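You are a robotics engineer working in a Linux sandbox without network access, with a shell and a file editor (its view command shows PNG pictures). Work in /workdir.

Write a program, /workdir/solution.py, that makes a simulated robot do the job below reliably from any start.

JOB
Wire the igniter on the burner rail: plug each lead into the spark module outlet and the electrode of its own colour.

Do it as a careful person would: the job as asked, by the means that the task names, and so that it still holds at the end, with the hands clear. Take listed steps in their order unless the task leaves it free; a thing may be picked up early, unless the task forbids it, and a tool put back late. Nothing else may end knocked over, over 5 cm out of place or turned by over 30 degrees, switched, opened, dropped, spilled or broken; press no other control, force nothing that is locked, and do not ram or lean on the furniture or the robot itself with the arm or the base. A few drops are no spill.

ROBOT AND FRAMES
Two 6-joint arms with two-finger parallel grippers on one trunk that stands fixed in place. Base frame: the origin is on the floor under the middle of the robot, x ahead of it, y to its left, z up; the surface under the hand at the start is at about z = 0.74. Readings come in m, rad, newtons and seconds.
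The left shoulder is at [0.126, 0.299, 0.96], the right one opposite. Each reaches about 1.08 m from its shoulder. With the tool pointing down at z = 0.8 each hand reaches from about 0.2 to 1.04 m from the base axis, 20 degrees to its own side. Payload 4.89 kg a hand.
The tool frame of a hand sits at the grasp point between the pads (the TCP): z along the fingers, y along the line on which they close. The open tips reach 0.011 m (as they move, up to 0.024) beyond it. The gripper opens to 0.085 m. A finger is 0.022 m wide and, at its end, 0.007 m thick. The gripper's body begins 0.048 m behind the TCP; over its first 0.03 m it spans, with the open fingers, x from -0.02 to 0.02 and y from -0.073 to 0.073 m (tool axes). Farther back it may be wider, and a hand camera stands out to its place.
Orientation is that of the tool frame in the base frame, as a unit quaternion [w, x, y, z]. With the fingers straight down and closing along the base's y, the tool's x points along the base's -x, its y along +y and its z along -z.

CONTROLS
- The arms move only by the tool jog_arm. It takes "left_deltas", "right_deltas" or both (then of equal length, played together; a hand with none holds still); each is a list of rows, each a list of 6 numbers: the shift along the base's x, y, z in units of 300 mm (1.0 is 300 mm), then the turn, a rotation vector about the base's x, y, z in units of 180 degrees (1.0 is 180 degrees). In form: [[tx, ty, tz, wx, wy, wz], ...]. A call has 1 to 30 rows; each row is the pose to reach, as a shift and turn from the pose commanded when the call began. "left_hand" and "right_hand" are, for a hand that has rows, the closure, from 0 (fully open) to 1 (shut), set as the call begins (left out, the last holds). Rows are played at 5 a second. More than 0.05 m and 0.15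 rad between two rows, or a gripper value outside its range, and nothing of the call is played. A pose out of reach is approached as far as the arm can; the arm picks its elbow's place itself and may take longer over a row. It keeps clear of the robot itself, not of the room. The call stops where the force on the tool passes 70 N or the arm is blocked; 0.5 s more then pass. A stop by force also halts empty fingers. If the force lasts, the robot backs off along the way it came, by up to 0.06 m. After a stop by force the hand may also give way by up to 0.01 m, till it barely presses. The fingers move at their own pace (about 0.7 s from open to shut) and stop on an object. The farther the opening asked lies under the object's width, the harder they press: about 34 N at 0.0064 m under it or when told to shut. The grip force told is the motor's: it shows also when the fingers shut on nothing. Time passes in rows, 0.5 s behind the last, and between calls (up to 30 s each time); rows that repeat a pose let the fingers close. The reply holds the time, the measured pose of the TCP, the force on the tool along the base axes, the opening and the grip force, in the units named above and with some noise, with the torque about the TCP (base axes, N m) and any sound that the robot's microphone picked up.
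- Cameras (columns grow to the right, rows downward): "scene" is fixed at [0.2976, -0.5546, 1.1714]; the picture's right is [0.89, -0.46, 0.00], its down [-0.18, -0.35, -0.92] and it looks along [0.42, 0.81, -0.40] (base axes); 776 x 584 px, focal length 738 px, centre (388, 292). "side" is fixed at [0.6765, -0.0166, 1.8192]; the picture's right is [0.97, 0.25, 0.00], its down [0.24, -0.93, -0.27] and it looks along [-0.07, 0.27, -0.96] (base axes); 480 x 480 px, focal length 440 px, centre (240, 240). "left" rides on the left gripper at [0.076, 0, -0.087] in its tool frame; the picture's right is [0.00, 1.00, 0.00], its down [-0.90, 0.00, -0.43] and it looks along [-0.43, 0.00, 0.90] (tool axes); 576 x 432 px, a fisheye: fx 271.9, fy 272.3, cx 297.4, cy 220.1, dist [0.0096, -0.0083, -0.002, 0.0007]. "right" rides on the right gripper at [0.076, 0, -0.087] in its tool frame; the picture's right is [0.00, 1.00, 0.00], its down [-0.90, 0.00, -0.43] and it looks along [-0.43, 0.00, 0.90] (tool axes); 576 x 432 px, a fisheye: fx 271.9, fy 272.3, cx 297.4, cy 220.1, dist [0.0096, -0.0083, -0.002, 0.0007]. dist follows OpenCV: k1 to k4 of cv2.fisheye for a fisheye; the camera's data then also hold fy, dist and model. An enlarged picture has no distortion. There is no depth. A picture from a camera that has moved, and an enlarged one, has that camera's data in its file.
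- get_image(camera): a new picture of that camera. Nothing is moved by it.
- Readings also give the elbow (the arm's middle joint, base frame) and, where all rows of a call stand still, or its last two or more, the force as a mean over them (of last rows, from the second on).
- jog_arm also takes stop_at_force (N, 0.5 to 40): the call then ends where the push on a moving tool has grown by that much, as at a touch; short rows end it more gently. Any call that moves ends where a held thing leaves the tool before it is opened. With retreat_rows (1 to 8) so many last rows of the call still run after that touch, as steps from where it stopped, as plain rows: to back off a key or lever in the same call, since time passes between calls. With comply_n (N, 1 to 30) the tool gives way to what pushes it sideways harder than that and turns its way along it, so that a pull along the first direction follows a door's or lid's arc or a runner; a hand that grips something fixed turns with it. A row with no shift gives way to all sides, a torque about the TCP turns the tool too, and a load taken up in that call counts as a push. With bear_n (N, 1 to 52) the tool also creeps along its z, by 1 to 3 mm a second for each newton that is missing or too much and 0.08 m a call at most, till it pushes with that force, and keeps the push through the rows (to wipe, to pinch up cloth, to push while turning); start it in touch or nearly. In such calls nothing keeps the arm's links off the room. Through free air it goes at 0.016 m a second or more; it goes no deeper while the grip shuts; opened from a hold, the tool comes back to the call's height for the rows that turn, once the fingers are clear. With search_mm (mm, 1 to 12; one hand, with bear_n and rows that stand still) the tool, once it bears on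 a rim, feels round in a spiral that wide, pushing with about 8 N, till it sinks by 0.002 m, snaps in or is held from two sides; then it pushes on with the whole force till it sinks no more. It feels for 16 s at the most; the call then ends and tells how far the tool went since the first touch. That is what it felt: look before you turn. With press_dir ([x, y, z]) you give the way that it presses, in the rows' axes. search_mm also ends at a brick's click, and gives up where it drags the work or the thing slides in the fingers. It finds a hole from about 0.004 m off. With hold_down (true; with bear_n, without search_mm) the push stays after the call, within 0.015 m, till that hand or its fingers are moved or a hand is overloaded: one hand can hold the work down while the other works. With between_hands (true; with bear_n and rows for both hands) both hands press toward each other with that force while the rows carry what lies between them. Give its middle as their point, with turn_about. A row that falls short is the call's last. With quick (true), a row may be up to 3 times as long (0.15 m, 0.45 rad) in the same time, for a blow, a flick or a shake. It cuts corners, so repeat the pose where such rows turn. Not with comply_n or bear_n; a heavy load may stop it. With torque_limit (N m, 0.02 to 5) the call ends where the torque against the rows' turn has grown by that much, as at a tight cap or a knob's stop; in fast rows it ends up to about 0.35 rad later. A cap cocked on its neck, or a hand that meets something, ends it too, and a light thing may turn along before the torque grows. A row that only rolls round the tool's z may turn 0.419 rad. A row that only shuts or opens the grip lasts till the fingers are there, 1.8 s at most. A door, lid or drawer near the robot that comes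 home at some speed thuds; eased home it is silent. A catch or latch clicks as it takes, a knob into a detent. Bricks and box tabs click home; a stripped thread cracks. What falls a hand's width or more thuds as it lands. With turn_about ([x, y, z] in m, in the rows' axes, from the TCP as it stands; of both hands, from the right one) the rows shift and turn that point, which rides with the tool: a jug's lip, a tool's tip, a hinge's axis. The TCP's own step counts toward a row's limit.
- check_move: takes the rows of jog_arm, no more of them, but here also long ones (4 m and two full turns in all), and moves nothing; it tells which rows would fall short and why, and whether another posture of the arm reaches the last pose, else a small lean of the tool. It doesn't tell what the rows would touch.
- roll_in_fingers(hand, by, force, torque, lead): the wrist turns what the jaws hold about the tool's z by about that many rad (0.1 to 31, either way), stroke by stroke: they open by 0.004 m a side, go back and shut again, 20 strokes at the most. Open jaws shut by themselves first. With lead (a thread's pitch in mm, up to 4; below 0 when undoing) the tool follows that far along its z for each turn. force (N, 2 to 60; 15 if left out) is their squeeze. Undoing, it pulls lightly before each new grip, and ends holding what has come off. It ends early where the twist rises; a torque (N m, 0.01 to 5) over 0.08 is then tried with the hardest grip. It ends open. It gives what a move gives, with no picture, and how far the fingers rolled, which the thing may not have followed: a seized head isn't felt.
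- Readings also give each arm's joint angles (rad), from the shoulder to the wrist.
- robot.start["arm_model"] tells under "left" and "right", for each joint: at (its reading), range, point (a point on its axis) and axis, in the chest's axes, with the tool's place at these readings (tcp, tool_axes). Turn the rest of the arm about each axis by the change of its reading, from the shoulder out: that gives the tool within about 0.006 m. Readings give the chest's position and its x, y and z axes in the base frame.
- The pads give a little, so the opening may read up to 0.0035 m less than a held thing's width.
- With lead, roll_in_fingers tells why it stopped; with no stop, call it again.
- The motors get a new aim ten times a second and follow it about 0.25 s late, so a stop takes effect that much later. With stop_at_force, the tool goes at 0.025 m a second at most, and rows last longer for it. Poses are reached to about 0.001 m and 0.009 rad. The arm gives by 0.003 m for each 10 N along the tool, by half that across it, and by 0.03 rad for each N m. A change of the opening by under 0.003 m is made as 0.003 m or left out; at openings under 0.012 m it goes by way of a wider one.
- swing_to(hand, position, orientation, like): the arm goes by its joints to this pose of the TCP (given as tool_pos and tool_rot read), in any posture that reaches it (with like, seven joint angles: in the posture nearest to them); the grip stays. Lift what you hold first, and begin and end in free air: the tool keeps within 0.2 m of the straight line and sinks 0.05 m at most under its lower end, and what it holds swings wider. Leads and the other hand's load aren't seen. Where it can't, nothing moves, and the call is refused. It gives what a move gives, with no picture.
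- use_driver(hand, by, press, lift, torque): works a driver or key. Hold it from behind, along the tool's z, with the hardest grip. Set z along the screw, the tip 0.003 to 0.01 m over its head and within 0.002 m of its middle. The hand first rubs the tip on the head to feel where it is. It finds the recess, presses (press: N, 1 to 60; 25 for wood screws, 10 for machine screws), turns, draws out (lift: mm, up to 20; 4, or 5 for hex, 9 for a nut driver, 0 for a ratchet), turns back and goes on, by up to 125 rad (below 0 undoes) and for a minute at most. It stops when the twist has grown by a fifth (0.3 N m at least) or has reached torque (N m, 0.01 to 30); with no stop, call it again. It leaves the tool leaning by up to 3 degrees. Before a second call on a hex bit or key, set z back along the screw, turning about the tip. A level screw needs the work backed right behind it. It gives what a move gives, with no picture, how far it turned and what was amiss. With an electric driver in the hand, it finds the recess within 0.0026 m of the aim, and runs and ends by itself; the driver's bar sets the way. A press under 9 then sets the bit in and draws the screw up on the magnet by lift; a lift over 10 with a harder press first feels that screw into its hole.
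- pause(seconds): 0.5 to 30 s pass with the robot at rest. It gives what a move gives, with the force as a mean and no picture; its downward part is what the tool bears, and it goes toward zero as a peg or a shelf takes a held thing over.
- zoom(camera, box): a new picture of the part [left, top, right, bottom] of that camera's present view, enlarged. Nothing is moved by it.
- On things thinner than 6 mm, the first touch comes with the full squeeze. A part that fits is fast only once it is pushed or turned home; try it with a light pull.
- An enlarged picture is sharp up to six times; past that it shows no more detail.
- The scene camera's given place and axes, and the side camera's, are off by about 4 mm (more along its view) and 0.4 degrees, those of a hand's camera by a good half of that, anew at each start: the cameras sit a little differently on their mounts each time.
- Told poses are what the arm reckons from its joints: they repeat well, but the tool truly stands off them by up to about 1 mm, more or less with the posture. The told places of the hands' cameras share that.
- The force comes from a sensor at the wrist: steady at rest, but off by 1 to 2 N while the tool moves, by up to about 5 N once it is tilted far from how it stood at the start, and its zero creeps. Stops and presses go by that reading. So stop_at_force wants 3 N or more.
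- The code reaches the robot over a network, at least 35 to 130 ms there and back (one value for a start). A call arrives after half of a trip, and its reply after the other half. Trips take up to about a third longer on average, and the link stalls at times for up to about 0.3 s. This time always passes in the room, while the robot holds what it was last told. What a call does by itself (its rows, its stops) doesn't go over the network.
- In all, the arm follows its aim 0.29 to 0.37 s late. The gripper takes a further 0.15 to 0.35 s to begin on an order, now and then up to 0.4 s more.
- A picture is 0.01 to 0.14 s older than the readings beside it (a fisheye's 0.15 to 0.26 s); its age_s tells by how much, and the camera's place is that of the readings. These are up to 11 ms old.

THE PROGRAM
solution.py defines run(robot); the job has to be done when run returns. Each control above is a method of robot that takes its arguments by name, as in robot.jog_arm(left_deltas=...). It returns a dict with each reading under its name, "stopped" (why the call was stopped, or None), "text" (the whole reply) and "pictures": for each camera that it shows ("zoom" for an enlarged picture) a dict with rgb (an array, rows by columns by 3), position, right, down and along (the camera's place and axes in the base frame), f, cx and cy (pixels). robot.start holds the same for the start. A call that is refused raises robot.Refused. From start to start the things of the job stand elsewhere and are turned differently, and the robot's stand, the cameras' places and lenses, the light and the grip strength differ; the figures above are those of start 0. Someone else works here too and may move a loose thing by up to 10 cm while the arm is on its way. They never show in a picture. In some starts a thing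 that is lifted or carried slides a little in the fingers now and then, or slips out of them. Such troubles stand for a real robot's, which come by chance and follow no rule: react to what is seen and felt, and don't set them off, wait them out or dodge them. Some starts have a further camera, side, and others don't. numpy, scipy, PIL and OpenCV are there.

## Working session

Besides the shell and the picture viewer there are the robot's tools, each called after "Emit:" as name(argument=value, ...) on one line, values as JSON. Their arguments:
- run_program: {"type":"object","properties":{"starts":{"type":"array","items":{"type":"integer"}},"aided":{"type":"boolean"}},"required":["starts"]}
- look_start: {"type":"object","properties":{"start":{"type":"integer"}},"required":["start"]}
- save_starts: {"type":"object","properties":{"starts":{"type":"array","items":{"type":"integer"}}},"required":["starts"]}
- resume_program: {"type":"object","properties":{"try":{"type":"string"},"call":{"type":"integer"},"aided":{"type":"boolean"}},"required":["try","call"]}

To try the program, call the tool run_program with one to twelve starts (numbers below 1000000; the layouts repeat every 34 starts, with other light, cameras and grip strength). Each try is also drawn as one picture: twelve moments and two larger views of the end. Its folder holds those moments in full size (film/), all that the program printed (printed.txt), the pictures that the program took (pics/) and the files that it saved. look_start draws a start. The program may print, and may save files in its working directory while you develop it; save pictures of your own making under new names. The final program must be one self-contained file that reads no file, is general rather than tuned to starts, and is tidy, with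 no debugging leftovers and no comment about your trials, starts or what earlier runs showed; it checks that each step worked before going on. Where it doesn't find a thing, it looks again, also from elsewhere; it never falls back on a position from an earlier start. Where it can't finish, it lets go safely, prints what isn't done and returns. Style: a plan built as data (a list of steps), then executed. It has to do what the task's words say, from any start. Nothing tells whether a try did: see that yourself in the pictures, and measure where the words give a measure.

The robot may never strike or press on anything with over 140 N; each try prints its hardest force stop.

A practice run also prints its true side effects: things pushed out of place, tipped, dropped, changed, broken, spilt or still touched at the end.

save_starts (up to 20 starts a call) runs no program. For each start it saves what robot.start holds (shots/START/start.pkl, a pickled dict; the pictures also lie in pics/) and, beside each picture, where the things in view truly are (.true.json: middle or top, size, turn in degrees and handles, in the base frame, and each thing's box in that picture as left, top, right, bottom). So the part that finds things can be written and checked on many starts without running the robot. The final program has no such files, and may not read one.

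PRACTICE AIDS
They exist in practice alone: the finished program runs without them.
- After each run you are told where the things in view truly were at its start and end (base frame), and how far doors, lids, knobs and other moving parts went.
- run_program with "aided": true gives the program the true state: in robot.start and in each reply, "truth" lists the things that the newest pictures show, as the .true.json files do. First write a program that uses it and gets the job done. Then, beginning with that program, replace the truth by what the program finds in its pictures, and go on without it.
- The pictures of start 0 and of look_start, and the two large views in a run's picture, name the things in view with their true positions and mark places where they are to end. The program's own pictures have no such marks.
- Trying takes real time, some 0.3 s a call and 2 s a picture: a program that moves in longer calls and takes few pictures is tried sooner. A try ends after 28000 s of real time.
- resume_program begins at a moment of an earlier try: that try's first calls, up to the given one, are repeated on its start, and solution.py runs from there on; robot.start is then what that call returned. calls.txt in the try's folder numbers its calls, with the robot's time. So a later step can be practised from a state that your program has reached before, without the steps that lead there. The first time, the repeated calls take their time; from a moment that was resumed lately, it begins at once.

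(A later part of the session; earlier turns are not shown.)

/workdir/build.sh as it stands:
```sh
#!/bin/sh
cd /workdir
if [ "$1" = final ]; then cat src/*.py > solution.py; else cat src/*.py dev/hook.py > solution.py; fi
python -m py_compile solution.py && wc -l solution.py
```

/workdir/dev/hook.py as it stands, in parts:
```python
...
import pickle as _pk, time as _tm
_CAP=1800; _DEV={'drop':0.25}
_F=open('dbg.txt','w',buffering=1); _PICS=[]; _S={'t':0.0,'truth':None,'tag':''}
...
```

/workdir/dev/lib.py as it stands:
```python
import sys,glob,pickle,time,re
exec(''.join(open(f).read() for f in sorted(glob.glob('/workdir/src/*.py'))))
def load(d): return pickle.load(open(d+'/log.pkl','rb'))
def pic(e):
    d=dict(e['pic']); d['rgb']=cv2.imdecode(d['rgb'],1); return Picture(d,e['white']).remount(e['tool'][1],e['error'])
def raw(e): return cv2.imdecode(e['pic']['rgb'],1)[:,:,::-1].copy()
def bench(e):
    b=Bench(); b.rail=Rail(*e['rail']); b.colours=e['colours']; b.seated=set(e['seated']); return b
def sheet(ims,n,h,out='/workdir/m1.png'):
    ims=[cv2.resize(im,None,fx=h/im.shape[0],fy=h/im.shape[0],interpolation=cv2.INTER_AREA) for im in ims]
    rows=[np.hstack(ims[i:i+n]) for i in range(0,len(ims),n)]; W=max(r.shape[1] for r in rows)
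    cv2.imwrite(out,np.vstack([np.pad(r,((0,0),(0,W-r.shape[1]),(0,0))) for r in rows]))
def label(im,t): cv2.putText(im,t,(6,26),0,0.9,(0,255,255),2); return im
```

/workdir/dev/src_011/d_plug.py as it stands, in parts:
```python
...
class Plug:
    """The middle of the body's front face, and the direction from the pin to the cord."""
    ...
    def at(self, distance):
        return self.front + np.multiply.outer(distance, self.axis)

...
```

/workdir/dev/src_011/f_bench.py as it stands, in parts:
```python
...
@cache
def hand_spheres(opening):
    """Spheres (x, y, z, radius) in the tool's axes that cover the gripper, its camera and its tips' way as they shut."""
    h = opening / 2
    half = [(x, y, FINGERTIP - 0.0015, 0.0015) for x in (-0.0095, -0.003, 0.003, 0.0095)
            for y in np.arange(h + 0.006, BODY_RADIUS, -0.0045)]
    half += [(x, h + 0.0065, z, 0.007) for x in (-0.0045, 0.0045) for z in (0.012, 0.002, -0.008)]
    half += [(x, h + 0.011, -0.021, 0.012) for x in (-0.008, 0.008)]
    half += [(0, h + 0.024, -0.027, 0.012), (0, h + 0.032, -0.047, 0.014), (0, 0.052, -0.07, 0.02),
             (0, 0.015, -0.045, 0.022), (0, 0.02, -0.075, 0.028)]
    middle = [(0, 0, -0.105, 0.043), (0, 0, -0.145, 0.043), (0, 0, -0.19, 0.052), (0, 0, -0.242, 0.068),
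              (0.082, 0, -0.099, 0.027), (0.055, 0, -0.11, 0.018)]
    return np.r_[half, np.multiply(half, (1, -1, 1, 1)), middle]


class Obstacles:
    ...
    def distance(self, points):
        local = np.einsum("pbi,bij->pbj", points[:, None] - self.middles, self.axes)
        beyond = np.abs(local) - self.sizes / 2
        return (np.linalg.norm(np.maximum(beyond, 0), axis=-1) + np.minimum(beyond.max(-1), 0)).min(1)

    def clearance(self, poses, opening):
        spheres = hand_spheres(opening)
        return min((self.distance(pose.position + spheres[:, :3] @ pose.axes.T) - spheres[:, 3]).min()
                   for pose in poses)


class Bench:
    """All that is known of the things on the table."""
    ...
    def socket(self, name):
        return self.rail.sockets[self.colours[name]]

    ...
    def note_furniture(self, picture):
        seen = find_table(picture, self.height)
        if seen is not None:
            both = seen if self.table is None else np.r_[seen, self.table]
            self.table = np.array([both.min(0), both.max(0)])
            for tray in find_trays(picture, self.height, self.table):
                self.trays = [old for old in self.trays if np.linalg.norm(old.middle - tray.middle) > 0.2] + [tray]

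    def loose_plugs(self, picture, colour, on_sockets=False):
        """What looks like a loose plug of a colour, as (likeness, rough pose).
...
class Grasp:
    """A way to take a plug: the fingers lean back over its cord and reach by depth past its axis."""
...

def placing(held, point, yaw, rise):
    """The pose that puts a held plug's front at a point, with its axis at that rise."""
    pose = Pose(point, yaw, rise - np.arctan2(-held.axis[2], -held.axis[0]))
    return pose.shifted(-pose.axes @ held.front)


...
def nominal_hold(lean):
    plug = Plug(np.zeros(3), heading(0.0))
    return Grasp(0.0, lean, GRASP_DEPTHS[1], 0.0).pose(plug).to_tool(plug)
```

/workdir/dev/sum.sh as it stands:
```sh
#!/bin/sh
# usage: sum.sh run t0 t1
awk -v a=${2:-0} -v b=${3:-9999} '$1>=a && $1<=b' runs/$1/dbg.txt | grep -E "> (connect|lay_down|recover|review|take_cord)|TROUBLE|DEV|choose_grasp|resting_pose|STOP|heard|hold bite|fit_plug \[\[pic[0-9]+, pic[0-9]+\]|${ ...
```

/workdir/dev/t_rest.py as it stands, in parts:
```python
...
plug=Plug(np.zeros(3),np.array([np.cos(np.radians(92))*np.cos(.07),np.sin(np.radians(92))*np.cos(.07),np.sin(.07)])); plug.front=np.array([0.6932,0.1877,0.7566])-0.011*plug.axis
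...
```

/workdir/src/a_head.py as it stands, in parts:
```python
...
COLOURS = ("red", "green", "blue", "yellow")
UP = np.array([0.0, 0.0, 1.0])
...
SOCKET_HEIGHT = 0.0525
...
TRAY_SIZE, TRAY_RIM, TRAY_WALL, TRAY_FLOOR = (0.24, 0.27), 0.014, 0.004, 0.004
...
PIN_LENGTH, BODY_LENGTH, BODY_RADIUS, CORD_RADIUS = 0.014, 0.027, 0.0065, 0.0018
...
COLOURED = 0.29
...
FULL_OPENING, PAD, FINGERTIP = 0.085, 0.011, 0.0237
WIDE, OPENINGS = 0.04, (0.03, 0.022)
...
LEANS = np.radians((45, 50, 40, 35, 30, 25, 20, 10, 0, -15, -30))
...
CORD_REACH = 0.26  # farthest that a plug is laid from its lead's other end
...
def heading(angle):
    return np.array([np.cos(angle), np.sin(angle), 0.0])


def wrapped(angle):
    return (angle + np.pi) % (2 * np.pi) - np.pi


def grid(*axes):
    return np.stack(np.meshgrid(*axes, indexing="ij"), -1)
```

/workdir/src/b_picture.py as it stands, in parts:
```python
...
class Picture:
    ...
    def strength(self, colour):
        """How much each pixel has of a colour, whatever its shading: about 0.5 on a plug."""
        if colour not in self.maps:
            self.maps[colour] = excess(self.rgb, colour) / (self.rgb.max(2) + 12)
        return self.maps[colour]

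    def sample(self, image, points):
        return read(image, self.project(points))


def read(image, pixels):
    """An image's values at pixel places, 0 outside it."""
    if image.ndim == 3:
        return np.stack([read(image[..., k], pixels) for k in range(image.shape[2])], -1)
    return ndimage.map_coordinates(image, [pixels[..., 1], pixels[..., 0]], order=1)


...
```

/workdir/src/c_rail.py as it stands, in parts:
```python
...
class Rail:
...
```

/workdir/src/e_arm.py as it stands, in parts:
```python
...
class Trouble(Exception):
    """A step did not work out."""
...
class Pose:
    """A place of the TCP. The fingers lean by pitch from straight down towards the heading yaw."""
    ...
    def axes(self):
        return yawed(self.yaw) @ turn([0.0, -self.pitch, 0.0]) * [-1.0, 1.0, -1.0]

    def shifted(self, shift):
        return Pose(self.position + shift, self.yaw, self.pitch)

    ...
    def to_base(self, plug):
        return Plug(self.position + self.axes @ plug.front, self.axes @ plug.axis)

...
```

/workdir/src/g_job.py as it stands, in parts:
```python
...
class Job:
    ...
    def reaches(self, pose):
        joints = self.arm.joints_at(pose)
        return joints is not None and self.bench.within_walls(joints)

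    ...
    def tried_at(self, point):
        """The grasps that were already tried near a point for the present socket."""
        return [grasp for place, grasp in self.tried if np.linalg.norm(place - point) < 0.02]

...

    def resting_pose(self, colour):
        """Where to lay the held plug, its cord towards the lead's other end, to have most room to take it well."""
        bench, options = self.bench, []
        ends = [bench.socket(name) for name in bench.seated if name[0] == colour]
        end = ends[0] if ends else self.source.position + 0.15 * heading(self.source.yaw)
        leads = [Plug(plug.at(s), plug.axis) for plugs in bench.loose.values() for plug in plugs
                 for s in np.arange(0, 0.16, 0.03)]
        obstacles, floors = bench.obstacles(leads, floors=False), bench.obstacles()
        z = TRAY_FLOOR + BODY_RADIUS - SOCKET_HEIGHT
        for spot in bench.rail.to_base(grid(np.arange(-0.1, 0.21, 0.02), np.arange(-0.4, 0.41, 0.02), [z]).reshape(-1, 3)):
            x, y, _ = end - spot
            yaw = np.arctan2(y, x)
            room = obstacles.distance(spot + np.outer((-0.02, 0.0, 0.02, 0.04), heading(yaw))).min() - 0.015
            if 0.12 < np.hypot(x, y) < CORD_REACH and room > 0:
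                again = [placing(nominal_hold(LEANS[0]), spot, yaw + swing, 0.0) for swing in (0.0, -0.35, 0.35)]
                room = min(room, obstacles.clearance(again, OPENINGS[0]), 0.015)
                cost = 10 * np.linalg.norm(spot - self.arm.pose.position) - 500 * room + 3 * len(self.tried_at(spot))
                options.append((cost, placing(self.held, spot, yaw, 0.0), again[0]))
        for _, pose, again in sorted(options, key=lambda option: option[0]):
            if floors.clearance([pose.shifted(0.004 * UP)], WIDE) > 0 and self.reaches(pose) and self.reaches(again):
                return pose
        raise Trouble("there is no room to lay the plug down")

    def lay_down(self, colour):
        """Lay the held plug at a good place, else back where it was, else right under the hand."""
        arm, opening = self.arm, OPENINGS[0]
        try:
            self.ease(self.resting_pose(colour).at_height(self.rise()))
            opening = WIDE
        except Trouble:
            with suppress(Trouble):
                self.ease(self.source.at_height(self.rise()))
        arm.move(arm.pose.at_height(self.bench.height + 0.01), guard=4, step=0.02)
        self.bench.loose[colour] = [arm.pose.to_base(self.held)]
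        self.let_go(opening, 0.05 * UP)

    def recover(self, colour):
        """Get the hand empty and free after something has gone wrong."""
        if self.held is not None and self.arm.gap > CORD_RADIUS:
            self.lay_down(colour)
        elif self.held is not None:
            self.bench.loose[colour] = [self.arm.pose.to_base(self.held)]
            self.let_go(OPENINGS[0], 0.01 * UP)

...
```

View /workdir/m1.png

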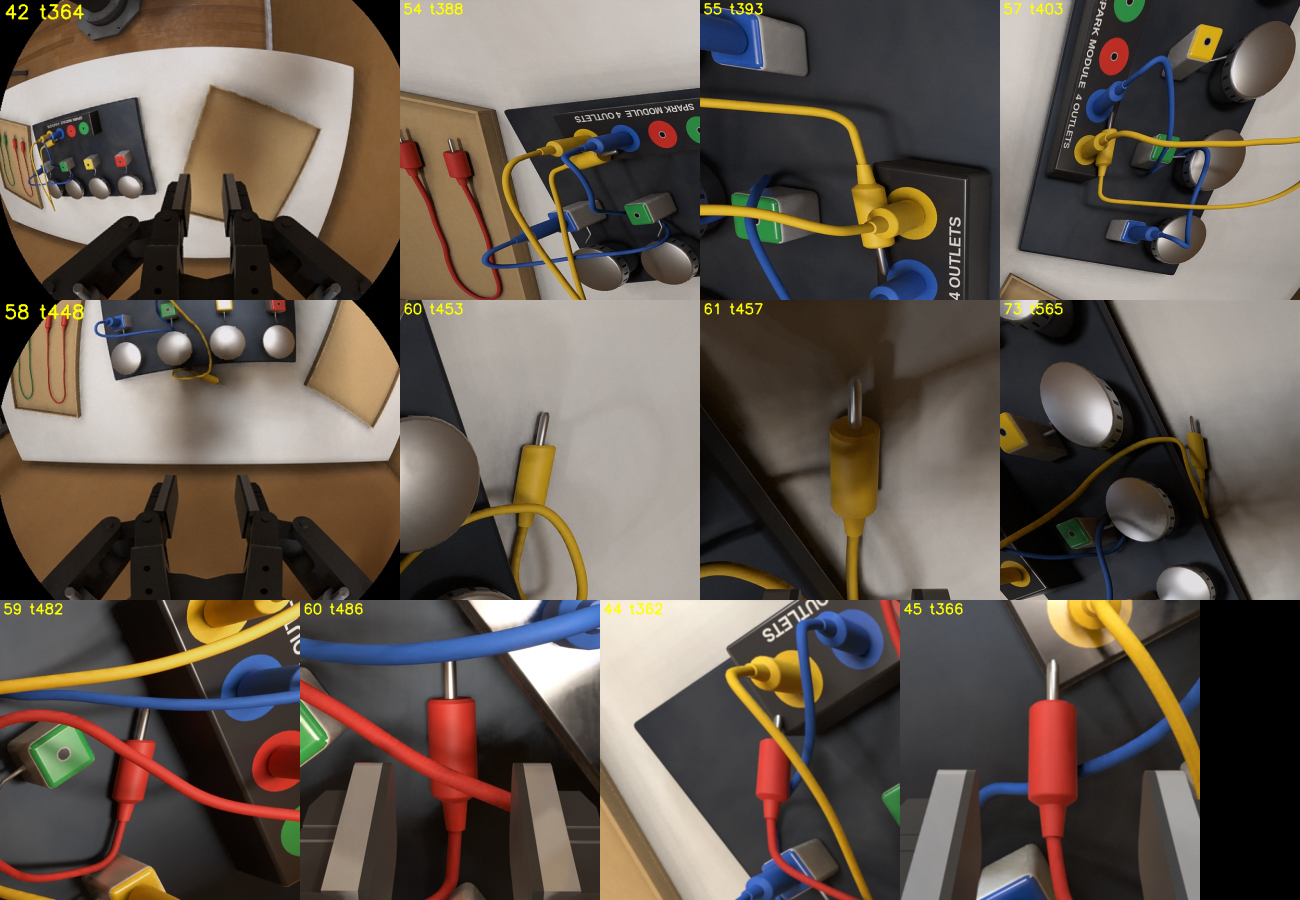

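```bash
cd /workdir && cat dev/t_rest.py; python - <<'E'
def sub(p,a,b):
    s=open(p).read(); assert s.count(a)==1,(p,a,s.count(a)); open(p,'w').write(s.replace(a,b))
g='src/g_job.py'
s=open(g).read()
old=s[s.index('    def resting_pose'):s.index('    def lay_down')]
new='''    def resting_places(self, colour):
        """Places (spot, yaw) for the held plug, its cord towards the lead's other end; near and roomy ones first."""
        bench, options = self.bench, []
        ends = [bench.socket(name) for name in bench.seated if name[0] == colour]
        leads = [Plug(plug.at(s), plug.axis) for plugs in bench.loose.values() for plug in plugs
                 for s in np.arange(0, 0.16, 0.03)]
        obstacles = bench.obstacles(leads, floors=False)
        spots = grid(np.arange(-0.1, 0.21, 0.02), np.arange(-0.4, 0.41, 0.02), [TRAY_FLOOR + BODY_RADIUS - SOCKET_HEIGHT])
        for spot in bench.rail.to_base(spots.reshape(-1, 3)):
            x, y, _ = ends[0] - spot if ends else 0.2 * heading(np.clip(wrapped(self.source.yaw), -1, 1))
            yaw = np.arctan2(y, x)
            room = obstacles.distance(spot + np.outer((-0.02, 0.0, 0.02, 0.04), heading(yaw))).min() - 0.015
            if 0.12 < np.hypot(x, y) < CORD_REACH and room > 0:
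                room = min(room, obstacles.clearance(regrasps(spot, yaw), OPENINGS[0]), 0.012)
                behind = (spot - bench.rail.origin) @ heading(bench.rail.yaw) > 0.1
                cost = 14 * np.linalg.norm(spot - self.source.position) - 600 * room + 3 * behind
                options.append((cost + 3 * len(self.tried_at(spot)), spot, yaw))
        return [option[1:] for option in sorted(options, key=lambda option: option[0])]

    def resting_pose(self, colour):
        """The pose that lays the held plug where it can be taken well: level, or else tilted."""
        obstacles = self.bench.obstacles()
        for (spot, yaw), rise in product(self.resting_places(colour), (0.0, 0.6 * lean_of(self.held))):
            pose = placing(self.held, spot + abs(rise) * PIN_LENGTH * 2 * UP, yaw, rise)
            if obstacles.clearance([pose.shifted(0.004 * UP)], WIDE) > 0 and self.reaches(pose) \\
                    and self.reaches(regrasps(spot, yaw)[0]):
                return pose
        raise Trouble("there is no room to lay the plug down")

'''
open(g,'w').write(s.replace(old,new))
sub('src/f_bench.py','''def placing(held, point, yaw, rise):
    """The pose that puts a held plug's front at a point, with its axis at that rise."""
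    pose = Pose(point, yaw, rise - np.arctan2(-held.axis[2], -held.axis[0]))
''','''def lean_of(held):
    return np.arctan2(-held.axis[2], -held.axis[0])


def placing(held, point, yaw, rise):
    """The pose that puts a held plug's front at a point, with its axis at that rise."""
    pose = Pose(point, yaw, rise - lean_of(held))
''')
open('src/f_bench.py','a').write('''

def regrasps(spot, yaw):
    """The poses that take a plug well after it was laid down, also if its cord has swung it round a little."""
    return [placing(nominal_hold(LEANS[0]), spot, yaw + swing, 0.0) for swing in (0.0, -0.35, 0.35)]
''')
open('src/d_plug.py','a').write('''

def crowded(pictures, colour, points):
    """Whether all pictures show one and the same other colour at any of the points."""
    return any(np.min([p.sample(p.strength(other), points) for p in pictures], axis=0).max() > COLOURED
               for other in COLOURS if other != colour)
''')
sub(g,'''            if abs(way[2]) < 0.85 and not self.tried_at(piece.middle) \\
''','''            if abs(way[2]) < 0.85 and not self.tried_at(piece.middle) \\
                    and not crowded(pictures, colour, pose.position + JAWS @ pose.axes.T) \\
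''')
sub('src/f_bench.py','''@cache
def hand_spheres''','''JAWS = grid(*[np.linspace(-PAD, PAD, 12)] * 2, np.linspace(0.0, FINGERTIP, 12))  # points between the pads


@cache
def hand_spheres''')
sub(g,'self.arm.gap > CORD_RADIUS:','self.arm.gap > CORD_RADIUS / 2:')
E
cat > dev/t_rest2.py <<'E'
exec(open('/workdir/dev/lib.py').read())
class R: pass
def job(s,e,trays,table):
    r=R(); r.start=pickle.load(open('shots/%d/start.pkl'%s,'rb')); j=Job(r); j.bench=bench(e); j.bench.trays=trays; j.bench.table=np.array(table); return j
def end(run):
    l=[x for x in open('runs/%s/dbg.txt'%run) if 'END' in x][0]
    tr=eval(l.split('trays')[1].split('order')[0]); return tr
for run,s,i,col,src,lean in (('016_start13',13,60,'green',Pose(np.array([0.8985,0.36,0.766]),np.radians(-54),np.radians(-10)),10),('016_start30',30,65,'yellow',Pose(np.array([0.841,0.37,0.767]),np.radians(-110),np.radians(30)),-30),('015_start102',102,41,'red',Pose(np.array([0.612,0.06,0.775]),np.radians(69),np.radians(-36)),50)):
    L=load('runs/'+run); e=L[i]; b=Bench(); b.rail=Rail(*e['rail']); b.colours=e['colours']
    for x in L[:i]:
        if x['pic'].get('model')=='fisheye':
            p=pic(x); b.note_furniture(p); b.seated=x['seated']
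            if x['colours']:
                seen={c:[pl for sc,pl in b.loose_plugs(p,c) if sc>0.89] for c in COLOURS}; b.loose.update({c:v for c,v in seen.items() if v})
    j=job(s,e,b.trays,b.table); j.bench.loose=b.loose; j.bench.loose[col]=[]; j.source=src; j.held=nominal_hold(np.radians(lean))
    t=time.time(); P=j.resting_places(col); print(run,len(P),[(p.round(2).tolist()[:2],round(np.degrees(y))) for p,y in P[:4]])
    try: p=j.resting_pose(col); print('  ->',p.position.round(3),np.degrees([p.yaw,p.pitch]).round(),round(time.time()-t,1))
    except Trouble as x: print(x)
E
python dev/t_rest2.py
python - <<'E'
exec(open('/workdir/dev/lib.py').read())
for run,i,j,c,pt,yaw in (('016_start13',55,56,'green',(0.6466,0.3098,0.8481),-47),):
    L=load('/workdir/runs/'+run); P=[pic(L[i]),pic(L[j])]; y=np.radians(yaw); pl=Plug(np.array(pt)-0.011*heading(y),heading(y)); pose=Grasp(y,0,0.008,0.022).pose(pl)
    print(crowded(P,c,pose.position+JAWS@pose.axes.T))
E
```

```text
exec(open('/workdir/dev/lib.py').read())
L=load('/workdir/runs/010_start11')
class R: start=pickle.load(open('/workdir/shots/11/start.pkl','rb'))
j=Job(R); j.bench=b=bench(L[52]); b.table=np.array([[0.4052,-0.224],[1.02,0.988]])
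b.trays=[Tray(np.array([0.7505,0.0655,0.7396]),np.radians(13),np.array(TRAY_SIZE)),Tray(np.array([0.7267,0.7468,0.7396]),np.radians(13),np.array(TRAY_SIZE))]
plug=Plug(np.zeros(3),np.array([np.cos(np.radians(92))*np.cos(.07),np.sin(np.radians(92))*np.cos(.07),np.sin(.07)])); plug.front=np.array([0.6932,0.1877,0.7566])-0.011*plug.axis
t=time.time(); g=j.choose_grasp(plug,('green','electrode'),[]); print(g,time.time()-t)
j.held=g.pose(plug).to_tool(plug); j.source=g.pose(plug)
t=time.time(); p=j.resting_pose('green'); print(p,p.to_base(j.held),time.time()-t)
print(j.choose_grasp(p.to_base(j.held),('green','electrode'),[]))
for i,k,c in ((50,51,'green'),(69,70,'green'),(65,66,'green')):
    P=[pic(L[i]),pic(L[k])]; s,pl=plug_on_ray(P[1],c,unit(min([t['centre'] for t in L[k]['truth'] if t['name']==c+' plug'],key=lambda x:x[2])-P[1].position),b.height); pl,_=fit_plug(P,c,pl)
    t=time.time(); print(trace_cord(P,c,pl,b.height).round(4),time.time()-t)
016_start13 191 [([0.78, 0.61], -54), ([0.9, 0.29], -54), ([0.78, 0.63], -54), ([0.76, 0.63], -54)]
  -> [0.792 0.593 0.77 ] [-54. -10.] 0.5
016_start30 27 [([0.9, 0.3], -176), ([0.9, 0.28], 179), ([0.9, 0.32], -171), ([0.9, 0.26], 175)]
  -> [0.886 0.18  0.778] [156.  12.] 0.2
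015_start102 29 [([0.58, 0.53], -71), ([0.58, 0.51], -71), ([0.59, 0.49], -70), ([0.91, 0.26], 173)]
  -> [0.59  0.5   0.769] [-71. -50.] 0.1
True
```

```bash
cd /workdir && sed -i "s/^_CAP=1800; _DEV={'drop':0.25}/_CAP=1500; _DEV={}/" dev/hook.py && ./build.sh && rm -f runs/00[2-9]*/log.pkl && df -h /workdir | tail -1
```

```text
1367 solution.py
/dev/vda        252G  4.0G   78G   5% /
```

Emit:
run_program(starts=[171,176,179,180,182,185,186,187,189,192,194,196], aided=true)

```text
start 171: the program ran to its end; ended at 639 s after 283 calls; force stops 0; side effects: none; picture: runs/017_start171/film.png
truly, at the start (base frame, m): yellow igniter lead middle [0.715, 0.794, 0.746]; yellow plug middle [0.61, 0.821, 0.75], turned -92.0 degrees; yellow plug middle [0.608, 0.773, 0.75], turned -92.0 degrees; blue igniter lead middle [0.711, 0.678, 0.746]; blue plug middle [0.606, 0.705, 0.75], turned -92.0 degrees; blue plug middle [0.604, 0.657, 0.75], turned -92.0 degrees; red igniter lead middle [0.779, 0.088, 0.746]; red plug middle [0.681, 0.136, 0.75], turned -104.0 degrees; red plug middle [0.67, 0.089, 0.75], turned -104.0 degrees; green igniter lead middle [0.751, -0.025, 0.746]; green plug middle [0.654, 0.023, 0.75], turned -104.0 degrees; green plug middle [0.642, -0.024, 0.75], turned -104.0 degrees; second lead tray middle [0.733, 0.039, 0.747], turned -104.0 degrees; burner rail middle [0.67, 0.389, 0.766], turned -97.0 degrees
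truly, at the end (base frame, m): yellow igniter lead middle [0.694, 0.352, 0.825]; yellow plug middle [0.682, 0.426, 0.803], turned -125.0 degrees; yellow plug middle [0.599, 0.346, 0.803], turned -102.0 degrees; blue igniter lead middle [0.679, 0.333, 0.817]; blue plug middle [0.664, 0.275, 0.803], turned -140.0 degrees; blue plug middle [0.604, 0.38, 0.803], turned -101.0 degrees; red igniter lead middle [0.689, 0.426, 0.837]; red plug middle [0.608, 0.414, 0.803], turned -104.0 degrees; red plug middle [0.69, 0.502, 0.803], turned -125.0 degrees; green igniter lead middle [0.685, 0.438, 0.835]; green plug middle [0.611, 0.447, 0.803], turned -98.0 degrees; green plug middle [0.673, 0.351, 0.803], turned 179.0 degrees; burner rail middle [0.67, 0.389, 0.766], turned -97.0 degrees
All four leads are plugged in at both ends.

start 176: the program ran to its end; ended at 550 s after 272 calls; force stops 0; side effects: none; picture: runs/017_start176/film.png
truly, at the start (base frame, m): yellow igniter lead middle [0.84, 0.666, 0.746]; yellow plug middle [0.734, 0.688, 0.75], turned -89.0 degrees; yellow plug middle [0.734, 0.64, 0.75], turned -89.0 degrees; blue igniter lead middle [0.842, 0.55, 0.746]; blue plug middle [0.735, 0.572, 0.75], turned -89.0 degrees; blue plug middle [0.736, 0.524, 0.75], turned -89.0 degrees; red igniter lead middle [0.815, 0.028, 0.746]; red plug middle [0.708, 0.051, 0.75], turned -90.0 degrees; red plug middle [0.708, 0.004, 0.75], turned -90.0 degrees; green igniter lead middle [0.814, -0.089, 0.746]; green plug middle [0.708, -0.064, 0.75], turned -90.0 degrees; green plug middle [0.708, -0.113, 0.75], turned -90.0 degrees; second lead tray middle [0.782, -0.031, 0.747], turned -90.0 degrees; first lead tray middle [0.809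, 0.607, 0.747], turned -89.0 degrees; burner rail middle [0.744, 0.295, 0.766], turned -84.0 degrees
truly, at the end (base frame, m): yellow igniter lead middle [0.773, 0.267, 0.817]; yellow plug middle [0.747, 0.333, 0.803], turned -77.0 degrees; yellow plug middle [0.685, 0.237, 0.803], turned -85.0 degrees; blue igniter lead middle [0.766, 0.206, 0.82]; blue plug middle [0.764, 0.182, 0.803], turned -91.0 degrees; blue plug middle [0.681, 0.271, 0.803], turned -86.0 degrees; red igniter lead middle [0.757, 0.338, 0.836]; red plug middle [0.678, 0.305, 0.803], turned -77.0 degrees; red plug middle [0.739, 0.409, 0.803], turned -58.0 degrees; green igniter lead middle [0.768, 0.334, 0.846]; green plug middle [0.674, 0.338, 0.803], turned -90.0 degrees; green plug middle [0.755, 0.257, 0.803], turned -83.0 degrees; burner rail middle [0.744, 0.295, 0.766], turned -84.0 degrees
All four leads are plugged in at both ends.

start 179: the program ran to its end; ended at 473 s after 235 calls; force stops 0; side effects: none; picture: runs/017_start179/film.png
truly, at the start (base frame, m): yellow igniter lead middle [0.827, 0.731, 0.746]; yellow plug middle [0.719, 0.749, 0.75], turned -87.0 degrees; yellow plug middle [0.722, 0.701, 0.75], turned -87.0 degrees; blue igniter lead middle [0.833, 0.616, 0.746]; blue plug middle [0.726, 0.633, 0.75], turned -87.0 degrees; blue plug middle [0.729, 0.585, 0.75], turned -87.0 degrees; red igniter lead middle [0.81, 0.084, 0.746]; red plug middle [0.701, 0.087, 0.75], turned -79.0 degrees; red plug middle [0.71, 0.04, 0.75], turned -79.0 degrees; green igniter lead middle [0.832, -0.03, 0.746]; green plug middle [0.723, -0.027, 0.75], turned -79.0 degrees; green plug middle [0.732, -0.074, 0.75], turned -79.0 degrees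; second lead tray middle [0.789, 0.021, 0.747], turned -79.0 degrees
truly, at the end (base frame, m): yellow igniter lead middle [0.73, 0.318, 0.815]; yellow plug middle [0.704, 0.385, 0.803], turned -106.0 degrees; yellow plug middle [0.643, 0.288, 0.803], turned -81.0 degrees; blue igniter lead middle [0.68, 0.237, 0.805]; blue plug middle [0.722, 0.234, 0.803], turned -109.0 degrees; blue plug middle [0.639, 0.322, 0.803], turned -89.0 degrees; red igniter lead middle [0.714, 0.389, 0.836]; red plug middle [0.635, 0.356, 0.803], turned -78.0 degrees; red plug middle [0.695, 0.461, 0.803], turned -75.0 degrees; green igniter lead middle [0.725, 0.38, 0.858]; green plug middle [0.631, 0.39, 0.803], turned -78.0 degrees; green plug middle [0.713, 0.31, 0.803], turned -86.0 degrees; burner rail middle [0.702, 0.347, 0.766], turned -83.0 degrees
All four leads are plugged in at both ends.

start 180: the program ran to its end; ended at 467 s after 234 calls; force stops 0; side effects: none; picture: runs/017_start180/film.png
truly, at the start (base frame, m): yellow igniter lead middle [0.749, 0.796, 0.746]; yellow plug middle [0.647, 0.832, 0.75], turned -97.0 degrees; yellow plug middle [0.641, 0.785, 0.75], turned -97.0 degrees; blue igniter lead middle [0.735, 0.681, 0.746]; blue plug middle [0.632, 0.717, 0.75], turned -97.0 degrees; blue plug middle [0.626, 0.67, 0.75], turned -97.0 degrees; red igniter lead middle [0.747, 0.119, 0.746]; red plug middle [0.644, 0.154, 0.75], turned -96.0 degrees; red plug middle [0.639, 0.107, 0.75], turned -97.0 degrees; green igniter lead middle [0.734, 0.003, 0.746]; green plug middle [0.631, 0.039, 0.75], turned -96.0 degrees; green plug middle [0.625, -0.009, 0.75], turned -97.0 degrees; second lead tray middle [0.708,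 0.065, 0.747], turned -97.0 degrees
truly, at the end (base frame, m): yellow igniter lead middle [0.778, 0.349, 0.83]; yellow plug middle [0.755, 0.422, 0.803], turned -140.0 degrees; yellow plug middle [0.687, 0.33, 0.803], turned -92.0 degrees; blue igniter lead middle [0.762, 0.312, 0.809]; blue plug middle [0.762, 0.27, 0.803], turned -132.0 degrees; blue plug middle [0.686, 0.364, 0.803], turned -91.0 degrees; red igniter lead middle [0.762, 0.434, 0.831]; red plug middle [0.684, 0.398, 0.803], turned -92.0 degrees; red plug middle [0.752, 0.498, 0.803], turned -36.0 degrees; green igniter lead middle [0.772, 0.418, 0.861]; green plug middle [0.683, 0.432, 0.803], turned -87.0 degrees; green plug middle [0.758, 0.346, 0.803], turned -68.0 degrees; burner rail middle [0.75, 0.384, 0.766], turned -87.0 degrees
All four leads are plugged in at both ends.

start 182: the program ran to its end; ended at 463 s after 233 calls; force stops 0; side effects: none; picture: runs/017_start182/film.png
truly, at the start (base frame, m): yellow igniter lead middle [0.75, 0.778, 0.746]; yellow plug middle [0.652, 0.827, 0.75], turned -104.0 degrees; yellow plug middle [0.641, 0.78, 0.75], turned -104.0 degrees; blue igniter lead middle [0.722, 0.666, 0.746]; blue plug middle [0.624, 0.714, 0.75], turned -104.0 degrees; blue plug middle [0.613, 0.668, 0.75], turned -104.0 degrees; red igniter lead middle [0.759, 0.1, 0.746]; red plug middle [0.659, 0.145, 0.75], turned -102.0 degrees; red plug middle [0.649, 0.098, 0.75], turned -102.0 degrees; green igniter lead middle [0.734, -0.014, 0.746]; green plug middle [0.635, 0.032, 0.75], turned -102.0 degrees; green plug middle [0.625, -0.015, 0.75], turned -102.0 degrees; burner rail middle [0.671, 0.388, 0.766], turned -96.0 degrees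; first lead tray middle [0.704, 0.729, 0.747], turned -104.0 degrees
truly, at the end (base frame, m): yellow igniter lead middle [0.696, 0.351, 0.826]; yellow plug middle [0.682, 0.425, 0.803], turned -124.0 degrees; yellow plug middle [0.601, 0.344, 0.803], turned -107.0 degrees; blue igniter lead middle [0.669, 0.32, 0.81]; blue plug middle [0.666, 0.274, 0.803], turned -146.0 degrees; blue plug middle [0.604, 0.378, 0.803], turned -97.0 degrees; red igniter lead middle [0.694, 0.428, 0.838]; red plug middle [0.608, 0.412, 0.803], turned -93.0 degrees; red plug middle [0.69, 0.501, 0.803], turned -97.0 degrees; green igniter lead middle [0.7, 0.425, 0.848]; green plug middle [0.612, 0.446, 0.803], turned -97.0 degrees; green plug middle [0.674, 0.349, 0.803], turned -41.0 degrees; burner rail middle [0.671, 0.388, 0.766], turned -96.0 degrees
All four leads are plugged in at both ends.

start 185: the program ran to its end; ended at 745 s after 337 calls; force stops 0; side effects: none; picture: runs/017_start185/film.png
truly, at the start (base frame, m): yellow igniter lead middle [0.833, 0.785, 0.746]; yellow plug middle [0.735, 0.834, 0.75], turned -104.0 degrees; yellow plug middle [0.723, 0.788, 0.75], turned -104.0 degrees; blue igniter lead middle [0.804, 0.673, 0.746]; blue plug middle [0.707, 0.722, 0.75], turned -104.0 degrees; blue plug middle [0.695, 0.675, 0.75], turned -104.0 degrees; red igniter lead middle [0.826, 0.114, 0.746]; red plug middle [0.717, 0.121, 0.75], turned -81.0 degrees; red plug middle [0.725, 0.074, 0.75], turned -81.0 degrees; green igniter lead middle [0.844, 0.0, 0.746]; green plug middle [0.735, 0.007, 0.75], turned -81.0 degrees; green plug middle [0.743, -0.041, 0.75], turned -81.0 degrees; second lead tray middle [0.803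, 0.052, 0.747], turned -81.0 degrees
truly, at the end (base frame, m): yellow igniter lead middle [0.702, 0.36, 0.821]; yellow plug middle [0.689, 0.423, 0.803], turned -101.0 degrees; yellow plug middle [0.61, 0.34, 0.803], turned -96.0 degrees; blue igniter lead middle [0.671, 0.311, 0.81]; blue plug middle [0.677, 0.272, 0.803], turned -119.0 degrees; blue plug middle [0.613, 0.374, 0.803], turned -93.0 degrees; red igniter lead middle [0.704, 0.43, 0.832]; red plug middle [0.616, 0.408, 0.803], turned -100.0 degrees; red plug middle [0.695, 0.499, 0.803], turned -87.0 degrees; green igniter lead middle [0.663, 0.43, 0.879]; green plug middle [0.683, 0.347, 0.803], turned 36.0 degrees; green plug middle [0.619, 0.442, 0.803], turned 112.0 degrees; burner rail middle [0.679, 0.386, 0.766], turned -95.0 degrees
All four leads are plugged in at both ends.

start 186: the program ran to its end; ended at 613 s after 289 calls; force stops 0; side effects: none; picture: runs/017_start186/film.png
truly, at the start (base frame, m): yellow igniter lead middle [0.729, 0.673, 0.746]; yellow plug middle [0.629, 0.718, 0.75], turned -101.0 degrees; yellow plug middle [0.619, 0.671, 0.75], turned -101.0 degrees; blue igniter lead middle [0.705, 0.56, 0.746]; blue plug middle [0.606, 0.604, 0.75], turned -101.0 degrees; blue plug middle [0.596, 0.557, 0.75], turned -101.0 degrees; red igniter lead middle [0.744, 0.002, 0.746]; red plug middle [0.635, 0.006, 0.75], turned -79.0 degrees; red plug middle [0.644, -0.041, 0.75], turned -79.0 degrees; green igniter lead middle [0.765, -0.112, 0.746]; green plug middle [0.656, -0.108, 0.75], turned -79.0 degrees; green plug middle [0.665, -0.155, 0.75], turned -79.0 degrees; second lead tray middle [0.723, -0.061, 0.747], turned -79.0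 degrees; burner rail middle [0.693, 0.283, 0.766], turned -92.0 degrees; first lead tray middle [0.685, 0.623, 0.747], turned -101.0 degrees
truly, at the end (base frame, m): yellow igniter lead middle [0.713, 0.247, 0.817]; yellow plug middle [0.701, 0.321, 0.803], turned -129.0 degrees; yellow plug middle [0.626, 0.234, 0.803], turned -86.0 degrees; blue igniter lead middle [0.669, 0.177, 0.804]; blue plug middle [0.696, 0.169, 0.803], turned -117.0 degrees; blue plug middle [0.627, 0.268, 0.803], turned -89.0 degrees; red igniter lead middle [0.709, 0.373, 0.827]; red plug middle [0.628, 0.302, 0.803], turned -82.0 degrees; red plug middle [0.703, 0.397, 0.803], turned -65.0 degrees; green igniter lead middle [0.721, 0.301, 0.828]; green plug middle [0.629, 0.336, 0.803], turned -91.0 degrees; green plug middle [0.698, 0.245, 0.803], turned -174.0 degrees; burner rail middle [0.693, 0.283, 0.766], turned -92.0 degrees
All four leads are plugged in at both ends.

start 187: the program ran to its end; ended at 537 s after 256 calls; force stops 0; side effects: none; picture: runs/017_start187/film.png
truly, at the start (base frame, m): yellow igniter lead middle [0.76, 0.682, 0.746]; yellow plug middle [0.652, 0.694, 0.75], turned -84.0 degrees; yellow plug middle [0.657, 0.646, 0.75], turned -84.0 degrees; blue igniter lead middle [0.773, 0.567, 0.746]; blue plug middle [0.665, 0.579, 0.75], turned -84.0 degrees; blue plug middle [0.67, 0.531, 0.75], turned -84.0 degrees; red igniter lead middle [0.73, 0.011, 0.746]; red plug middle [0.621, 0.01, 0.75], turned -77.0 degrees; red plug middle [0.632, -0.036, 0.75], turned -77.0 degrees; green igniter lead middle [0.756, -0.102, 0.746]; green plug middle [0.647, -0.103, 0.75], turned -77.0 degrees; green plug middle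 [0.658, -0.149, 0.75], turned -77.0 degrees; second lead tray middle [0.711, -0.053, 0.747], turned -77.0 degrees; first lead tray middle [0.734, 0.621, 0.747], turned -84.0 degrees; burner rail middle [0.742, 0.3, 0.766], turned -89.0 degrees
truly, at the end (base frame, m): yellow igniter lead middle [0.766, 0.258, 0.83]; yellow plug middle [0.749, 0.338, 0.803], turned -135.0 degrees; yellow plug middle [0.677, 0.248, 0.803], turned -80.0 degrees; blue igniter lead middle [0.745, 0.228, 0.811]; blue plug middle [0.75, 0.186, 0.803], turned -132.0 degrees; blue plug middle [0.677, 0.282, 0.803], turned -93.0 degrees; red igniter lead middle [0.742, 0.327, 0.839]; red plug middle [0.677, 0.316, 0.803], turned -91.0 degrees; red plug middle [0.748, 0.414, 0.803], turned -130.0 degrees; green igniter lead middle [0.759, 0.331, 0.874]; green plug middle [0.676, 0.35, 0.803], turned -92.0 degrees; green plug middle [0.749, 0.262, 0.803], turned -39.0 degrees; burner rail middle [0.742, 0.3, 0.766], turned -89.0 degrees
All four leads are plugged in at both ends.

start 189: the program ran to its end; ended at 620 s after 281 calls; force stops 0; side effects: none; picture: runs/017_start189/film.png
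truly, at the start (base frame, m): yellow igniter lead middle [0.717, 0.785, 0.746]; yellow plug middle [0.608, 0.79, 0.75], turned -80.0 degrees; yellow plug middle [0.616, 0.743, 0.75], turned -80.0 degrees; blue igniter lead middle [0.737, 0.671, 0.746]; blue plug middle [0.628, 0.676, 0.75], turned -80.0 degrees; blue plug middle [0.637, 0.628, 0.75], turned -80.0 degrees; red igniter lead middle [0.746, 0.1, 0.746]; red plug middle [0.64, 0.126, 0.75], turned -91.0 degrees; red plug middle [0.639, 0.078, 0.75], turned -91.0 degrees; green igniter lead middle [0.743, -0.016, 0.746]; green plug middle [0.638, 0.01, 0.75], turned -91.0 degrees; green plug middle [0.637, -0.038, 0.75], turned -91.0 degrees; second lead tray middle [0.712, 0.043, 0.747], turned -91.0 degrees; burner rail middle [0.669, 0.383, 0.766], turned -84.0 degrees
truly, at the end (base frame, m): yellow igniter lead middle [0.698, 0.349, 0.822]; yellow plug middle [0.672, 0.421, 0.803], turned -101.0 degrees; yellow plug middle [0.61, 0.325, 0.803], turned -85.0 degrees; blue igniter lead middle [0.677, 0.298, 0.811]; blue plug middle [0.689, 0.27, 0.803], turned -92.0 degrees; blue plug middle [0.607, 0.359, 0.803], turned -87.0 degrees; red igniter lead middle [0.682, 0.425, 0.839]; red plug middle [0.603, 0.393, 0.803], turned -75.0 degrees; red plug middle [0.664, 0.497, 0.803], turned -55.0 degrees; green igniter lead middle [0.664, 0.422, 0.862]; green plug middle [0.68, 0.345, 0.803], turned 19.0 degrees; green plug middle [0.599, 0.426, 0.803], turned 73.0 degrees; burner rail middle [0.669, 0.383, 0.766], turned -84.0 degrees
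All four leads are plugged in at both ends.

start 192: the program ran to its end; ended at 606 s after 281 calls; force stops 0; side effects: none; picture: runs/017_start192/film.png
truly, at the start (base frame, m): yellow igniter lead middle [0.796, 0.723, 0.746]; yellow plug middle [0.709, 0.788, 0.75], turned -114.0 degrees; yellow plug middle [0.689, 0.745, 0.75], turned -114.0 degrees; blue igniter lead middle [0.748, 0.618, 0.746]; blue plug middle [0.661, 0.683, 0.75], turned -114.0 degrees; blue plug middle [0.642, 0.639, 0.75], turned -114.0 degrees; red igniter lead middle [0.822, 0.094, 0.746]; red plug middle [0.714, 0.108, 0.75], turned -85.0 degrees; red plug middle [0.717, 0.061, 0.75], turned -85.0 degrees; green igniter lead middle [0.831, -0.022, 0.746]; green plug middle [0.723, -0.007, 0.75], turned -85.0 degrees; green plug middle [0.727, -0.055, 0.75], turned -85.0 degrees; second lead tray middle [0.794, 0.033, 0.747], turned -85.0 degrees
truly, at the end (base frame, m): yellow igniter lead middle [0.789, 0.309, 0.828]; yellow plug middle [0.763, 0.374, 0.803], turned -151.0 degrees; yellow plug middle [0.692, 0.283, 0.803], turned -100.0 degrees; blue igniter lead middle [0.765, 0.296, 0.811]; blue plug middle [0.766, 0.222, 0.803], turned -79.0 degrees; blue plug middle [0.692, 0.317, 0.803], turned -84.0 degrees; red igniter lead middle [0.774, 0.381, 0.836]; red plug middle [0.691, 0.351, 0.803], turned -84.0 degrees; red plug middle [0.761, 0.45, 0.803], turned -83.0 degrees; green igniter lead middle [0.777, 0.364, 0.871]; green plug middle [0.691, 0.385, 0.803], turned -96.0 degrees; green plug middle [0.765, 0.297, 0.803], turned -103.0 degrees; burner rail middle [0.757, 0.335, 0.766], turned -89.0 degrees
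All four leads are plugged in at both ends.

start 194: the program ran to its end; ended at 678 s after 352 calls; force stops 0; side effects: none; picture: runs/017_start194/film.png
truly, at the start (base frame, m): yellow igniter lead middle [0.827, 0.675, 0.746]; yellow plug middle [0.72, 0.699, 0.75], turned -90.0 degrees; yellow plug middle [0.72, 0.651, 0.75], turned -90.0 degrees; blue igniter lead middle [0.827, 0.559, 0.746]; blue plug middle [0.72, 0.583, 0.75], turned -90.0 degrees; blue plug middle [0.72, 0.535, 0.75], turned -90.0 degrees; red igniter lead middle [0.783, 0.019, 0.746]; red plug middle [0.682, 0.061, 0.75], turned -100.0 degrees; red plug middle [0.674, 0.014, 0.75], turned -100.0 degrees; green igniter lead middle [0.763, -0.095, 0.746]; green plug middle [0.662, -0.053, 0.75], turned -100.0 degrees; green plug middle [0.654, -0.101, 0.75], turned -100.0 degrees; second lead tray middle [0.741, -0.033, 0.747], turned -100.0 degrees; burner rail middle [0.728, 0.294, 0.766], turned -97.0 degrees
truly, at the end (base frame, m): yellow igniter lead middle [0.749, 0.262, 0.816]; yellow plug middle [0.74, 0.331, 0.803], turned -139.0 degrees; yellow plug middle [0.657, 0.252, 0.803], turned -97.0 degrees; blue igniter lead middle [0.731, 0.242, 0.814]; blue plug middle [0.72, 0.18, 0.803], turned -140.0 degrees; blue plug middle [0.661, 0.286, 0.803], turned -94.0 degrees; red igniter lead middle [0.821, 0.346, 0.787]; red plug middle [0.749, 0.407, 0.803], turned 36.0 degrees; red plug middle [0.767, 0.206, 0.767], turned -57.0 degrees; green igniter lead middle [0.756, 0.314, 0.821]; green plug middle [0.67, 0.353, 0.803], turned -98.0 degrees; green plug middle [0.73, 0.256, 0.803], turned -125.0 degrees; burner rail middle [0.728, 0.294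, 0.766], turned -97.0 degrees
red outlet: the fingers can get neither at the plug nor at its cord
red electrode: the fingers can get neither at the plug nor at its cord
red outlet: the fingers can get neither at the plug nor at its cord
red electrode: the fingers can get neither at the plug nor at its cord
red outlet: the fingers can get neither at the plug nor at its cord
red electrode: the fingers can get neither at the plug nor at its cord
red outlet: the fingers can get neither at the plug nor at its cord
Not plugged in: red outlet

start 196: the program ran to its end; ended at 708 s after 338 calls; force stops 0; side effects: none; picture: runs/017_start196/film.png
truly, at the start (base frame, m): yellow igniter lead middle [0.744, 0.757, 0.746]; yellow plug middle [0.642, 0.795, 0.75], turned -98.0 degrees; yellow plug middle [0.635, 0.748, 0.75], turned -98.0 degrees; blue igniter lead middle [0.727, 0.642, 0.746]; blue plug middle [0.625, 0.681, 0.75], turned -98.0 degrees; blue plug middle [0.619, 0.633, 0.75], turned -98.0 degrees; red igniter lead middle [0.77, 0.133, 0.746]; red plug middle [0.663, 0.156, 0.75], turned -90.0 degrees; red plug middle [0.664, 0.108, 0.75], turned -90.0 degrees; green igniter lead middle [0.77, 0.017, 0.746]; green plug middle [0.664, 0.04, 0.75], turned -90.0 degrees; green plug middle [0.664, -0.008, 0.75], turned -90.0 degrees; second lead tray middle [0.738, 0.074, 0.747], turned -90.0 degrees; burner rail middle [0.693, 0.382, 0.766], turned -93.0 degrees
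truly, at the end (base frame, m): yellow igniter lead middle [0.717, 0.351, 0.824]; yellow plug middle [0.702, 0.42, 0.803], turned -137.0 degrees; yellow plug middle [0.625, 0.335, 0.803], turned -90.0 degrees; blue igniter lead middle [0.665, 0.325, 0.821]; blue plug middle [0.694, 0.268, 0.803], turned 143.0 degrees; blue plug middle [0.627, 0.369, 0.803], turned 52.0 degrees; red igniter lead middle [0.713, 0.422, 0.831]; red plug middle [0.629, 0.403, 0.803], turned -90.0 degrees; red plug middle [0.706, 0.495, 0.803], turned -94.0 degrees; green igniter lead middle [0.722, 0.404, 0.856]; green plug middle [0.631, 0.436, 0.803], turned -101.0 degrees; green plug middle [0.698, 0.344, 0.803], turned -139.0 degrees; burner rail middle [0.693, 0.382, 0.766], turned -93.0 degrees
All four leads are plugged in at both ends.
```

```bash
cd /workdir && python dev/brief.py 017 | cut -c1-420; sh dev/sum.sh 017_start194 235 340 'trace_cord|take_cord' | cut -c1-170 | head -20;  python - <<'E'
exec(open('/workdir/dev/lib.py').read())
L=load('runs/017_start194'); print([(i,round(e['t']),e['tag'][:7]) for i,e in enumerate(L) if 235<e['t']<340])
E
```

```text
017_start171 | bo@37 ok | be@87 ok | yo@143 ok | ye@203 ok | ro@256 ok | re@309 LAY353 ok | go@443 ok | ge@503 LAY523 ok REV END  638.5 
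017_start176 | bo@33 ok | be@85 ok | yo@143 ok | ye@200 ok | ro@251 ok | re@301 ok | go@356 ok | ge@413 LAY450 ok REV END  549.7 
017_start179 | bo@34 ok | be@84 ok | yo@138 ok | ye@196 ok | ro@246 ok | re@298 ok | go@352 ok | ge@405 ok REV END  473.1 
017_start180 | bo@33 ok | be@82 ok | yo@138 ok | ye@196 ok | ro@244 ok | re@294 ok | go@347 ok | ge@403 ok REV END  466.7 
017_start182 | bo@33 ok | be@81 ok | yo@134 ok | ye@191 ok | ro@240 ok | re@290 ok | go@343 ok | ge@400 ok REV END  463.4 
017_start185 | bo@35 ok | be@88 LAY129 ok | yo@215 ok | ye@272 ok | ro@323 ok | re@375 ok | go@433 LAY475 CORD522 LAY539 ok | ge@615 LAY635 ok REV END  744.8 
017_start186 | bo@30 ok | be@80 LAY99 nosnap p34 ok | yo@198 ok | ye@258 ok | ro@308 ok | re@360 ok | go@415 ok | ge@472 LAY507 ok REV END  612.5 
017_start187 | bo@34 ok | be@85 ok | yo@144 ok | ye@202 ok | ro@251 ok | re@303 LAY322 ok | go@410 ok | ge@469 ok REV END  536.8 
017_start189 | bo@32 ok | be@82 ok | yo@137 ok | ye@196 ok | ro@246 ok | re@299 ok | go@353 LAY396 ok | ge@480 LAY501 ok REV END  619.5 
017_start192 | bo@33 ok | be@87 LAY108 ok | yo@201 ok | ye@263 LAY285 ok | ro@372 ok | re@426 ok | go@481 ok | ge@537 ok REV END  605.9 
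017_start194 | bo@33 ok | be@83 ok | yo@138 ok | ye@195 ok | ro@244 LAY280 CORD331 [337 the fingers can get neither at the plu] | re@337 CORD342 [347 the fingers can get neither at the plu] | go@347 ok | ge@400 LAY434 ok REV | ro@535 CORD542 [547 the fingers can get neither at the plu] | re@547 CORD553 [558 the fingers can get neither at the plu] REV | ro@570 CORD575 [581 the fingers can get neither at the plu] | re@
017_start196 | bo@33 LAY67 LAY117 LAY174 ok | be@254 CORD266 LAY290 ok | yo@374 ok | ye@431 ok | ro@478 ok | re@529 ok | go@584 ok | ge@640 ok REV END  708.4 
 238.9     jog#118 [0.7217, 0.3336, 0.8193] F [-1.3, -1.5, 3.4] gap 0.0128 29.5 {'bear_n': 25} sank: [-0.0013, 0.0002, -0.0105] | heard: snap | STOP row 11 
 244.9 > connect [red, outlet] call 120
 251.9    fit pic33 [Plug(c=[0.6812, 0.0603, 0.75] yaw=-10 rise=0.1), [1.0, 1.0]] ERR [-0.8, -0.7, 0.0] rise_true 0
 251.9    Grasp(yaw=-10 lean=35 d=0.0070 o=0.030) 
 256.0    fit pic34 [Plug(c=[0.6813, 0.0611, 0.7514] yaw=-10 rise=0.1), [1.0, 1.0]] ERR [-0.7, 0.1, 1.4] rise_true 0
 256.0    Grasp(yaw=-10 lean=35 d=0.0070 o=0.030) 
 280.1    hold bite 7.0 -> 3.6 lean 35 -> 33 along -0.9
 280.1 > lay_down [red] call 141
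 280.1    resting_pose [red] -> Pose([0.7665, 0.5508, 0.7723] -10 -33) 
 293.0     jog#145 [0.7418, 0.501, 0.9068] F [-1.0, -6.6, -1.9] gap 0.0128 29.4 {'stop_at_force': 8} STOP row 2 : force
 318.0     jog#147 [0.6961, 0.06, 0.7733] F [-0.6, 0.5, 1.2] gap 0.0128 30.1 {'stop_at_force': 4} STOP row 9 : force
 331.8    fit pic39 [Plug(c=[0.7544, 0.2029, 0.7662] yaw=-18 rise=-0.3), [0.7131, 0.7778]] ERR [-0.6, -0.1, 0.2] rise_true 0
 331.8    None 
 331.8 > take_cord [red, Plug(c=[0.7544, 0.2029, 0.7662] yaw=-18 rise=-0.3), [Plug(c=[0.6793, 0.0588, 0.7505] yaw=-22 rise=0.0), Plug(c=[0.6537, -0.1013, 0.749] yaw=7 ris
 337.7    trace_cord [[pic41, pic42], red] -> [[0.7781, 0.195, 0.766]] 
 337.7   ! take_cord TROUBLE the fingers can get neither at the plug nor at its cord
 337.7   ! take TROUBLE the fingers can get neither at the plug nor at its cord
 337.7 > connect [red, electrode] call 159
[(32, 249, 'overvie'), (33, 249, 'overvie'), (34, 252, 'measure'), (35, 256, 'measure'), (36, 280, 'aim [re'), (37, 280, 'check_h'), (38, 328, 'overvie'), (39, 328, 'overvie'), (40, 332, 'measure'), (41, 335, 'take_co'), (42, 338, 'take_co')]
```

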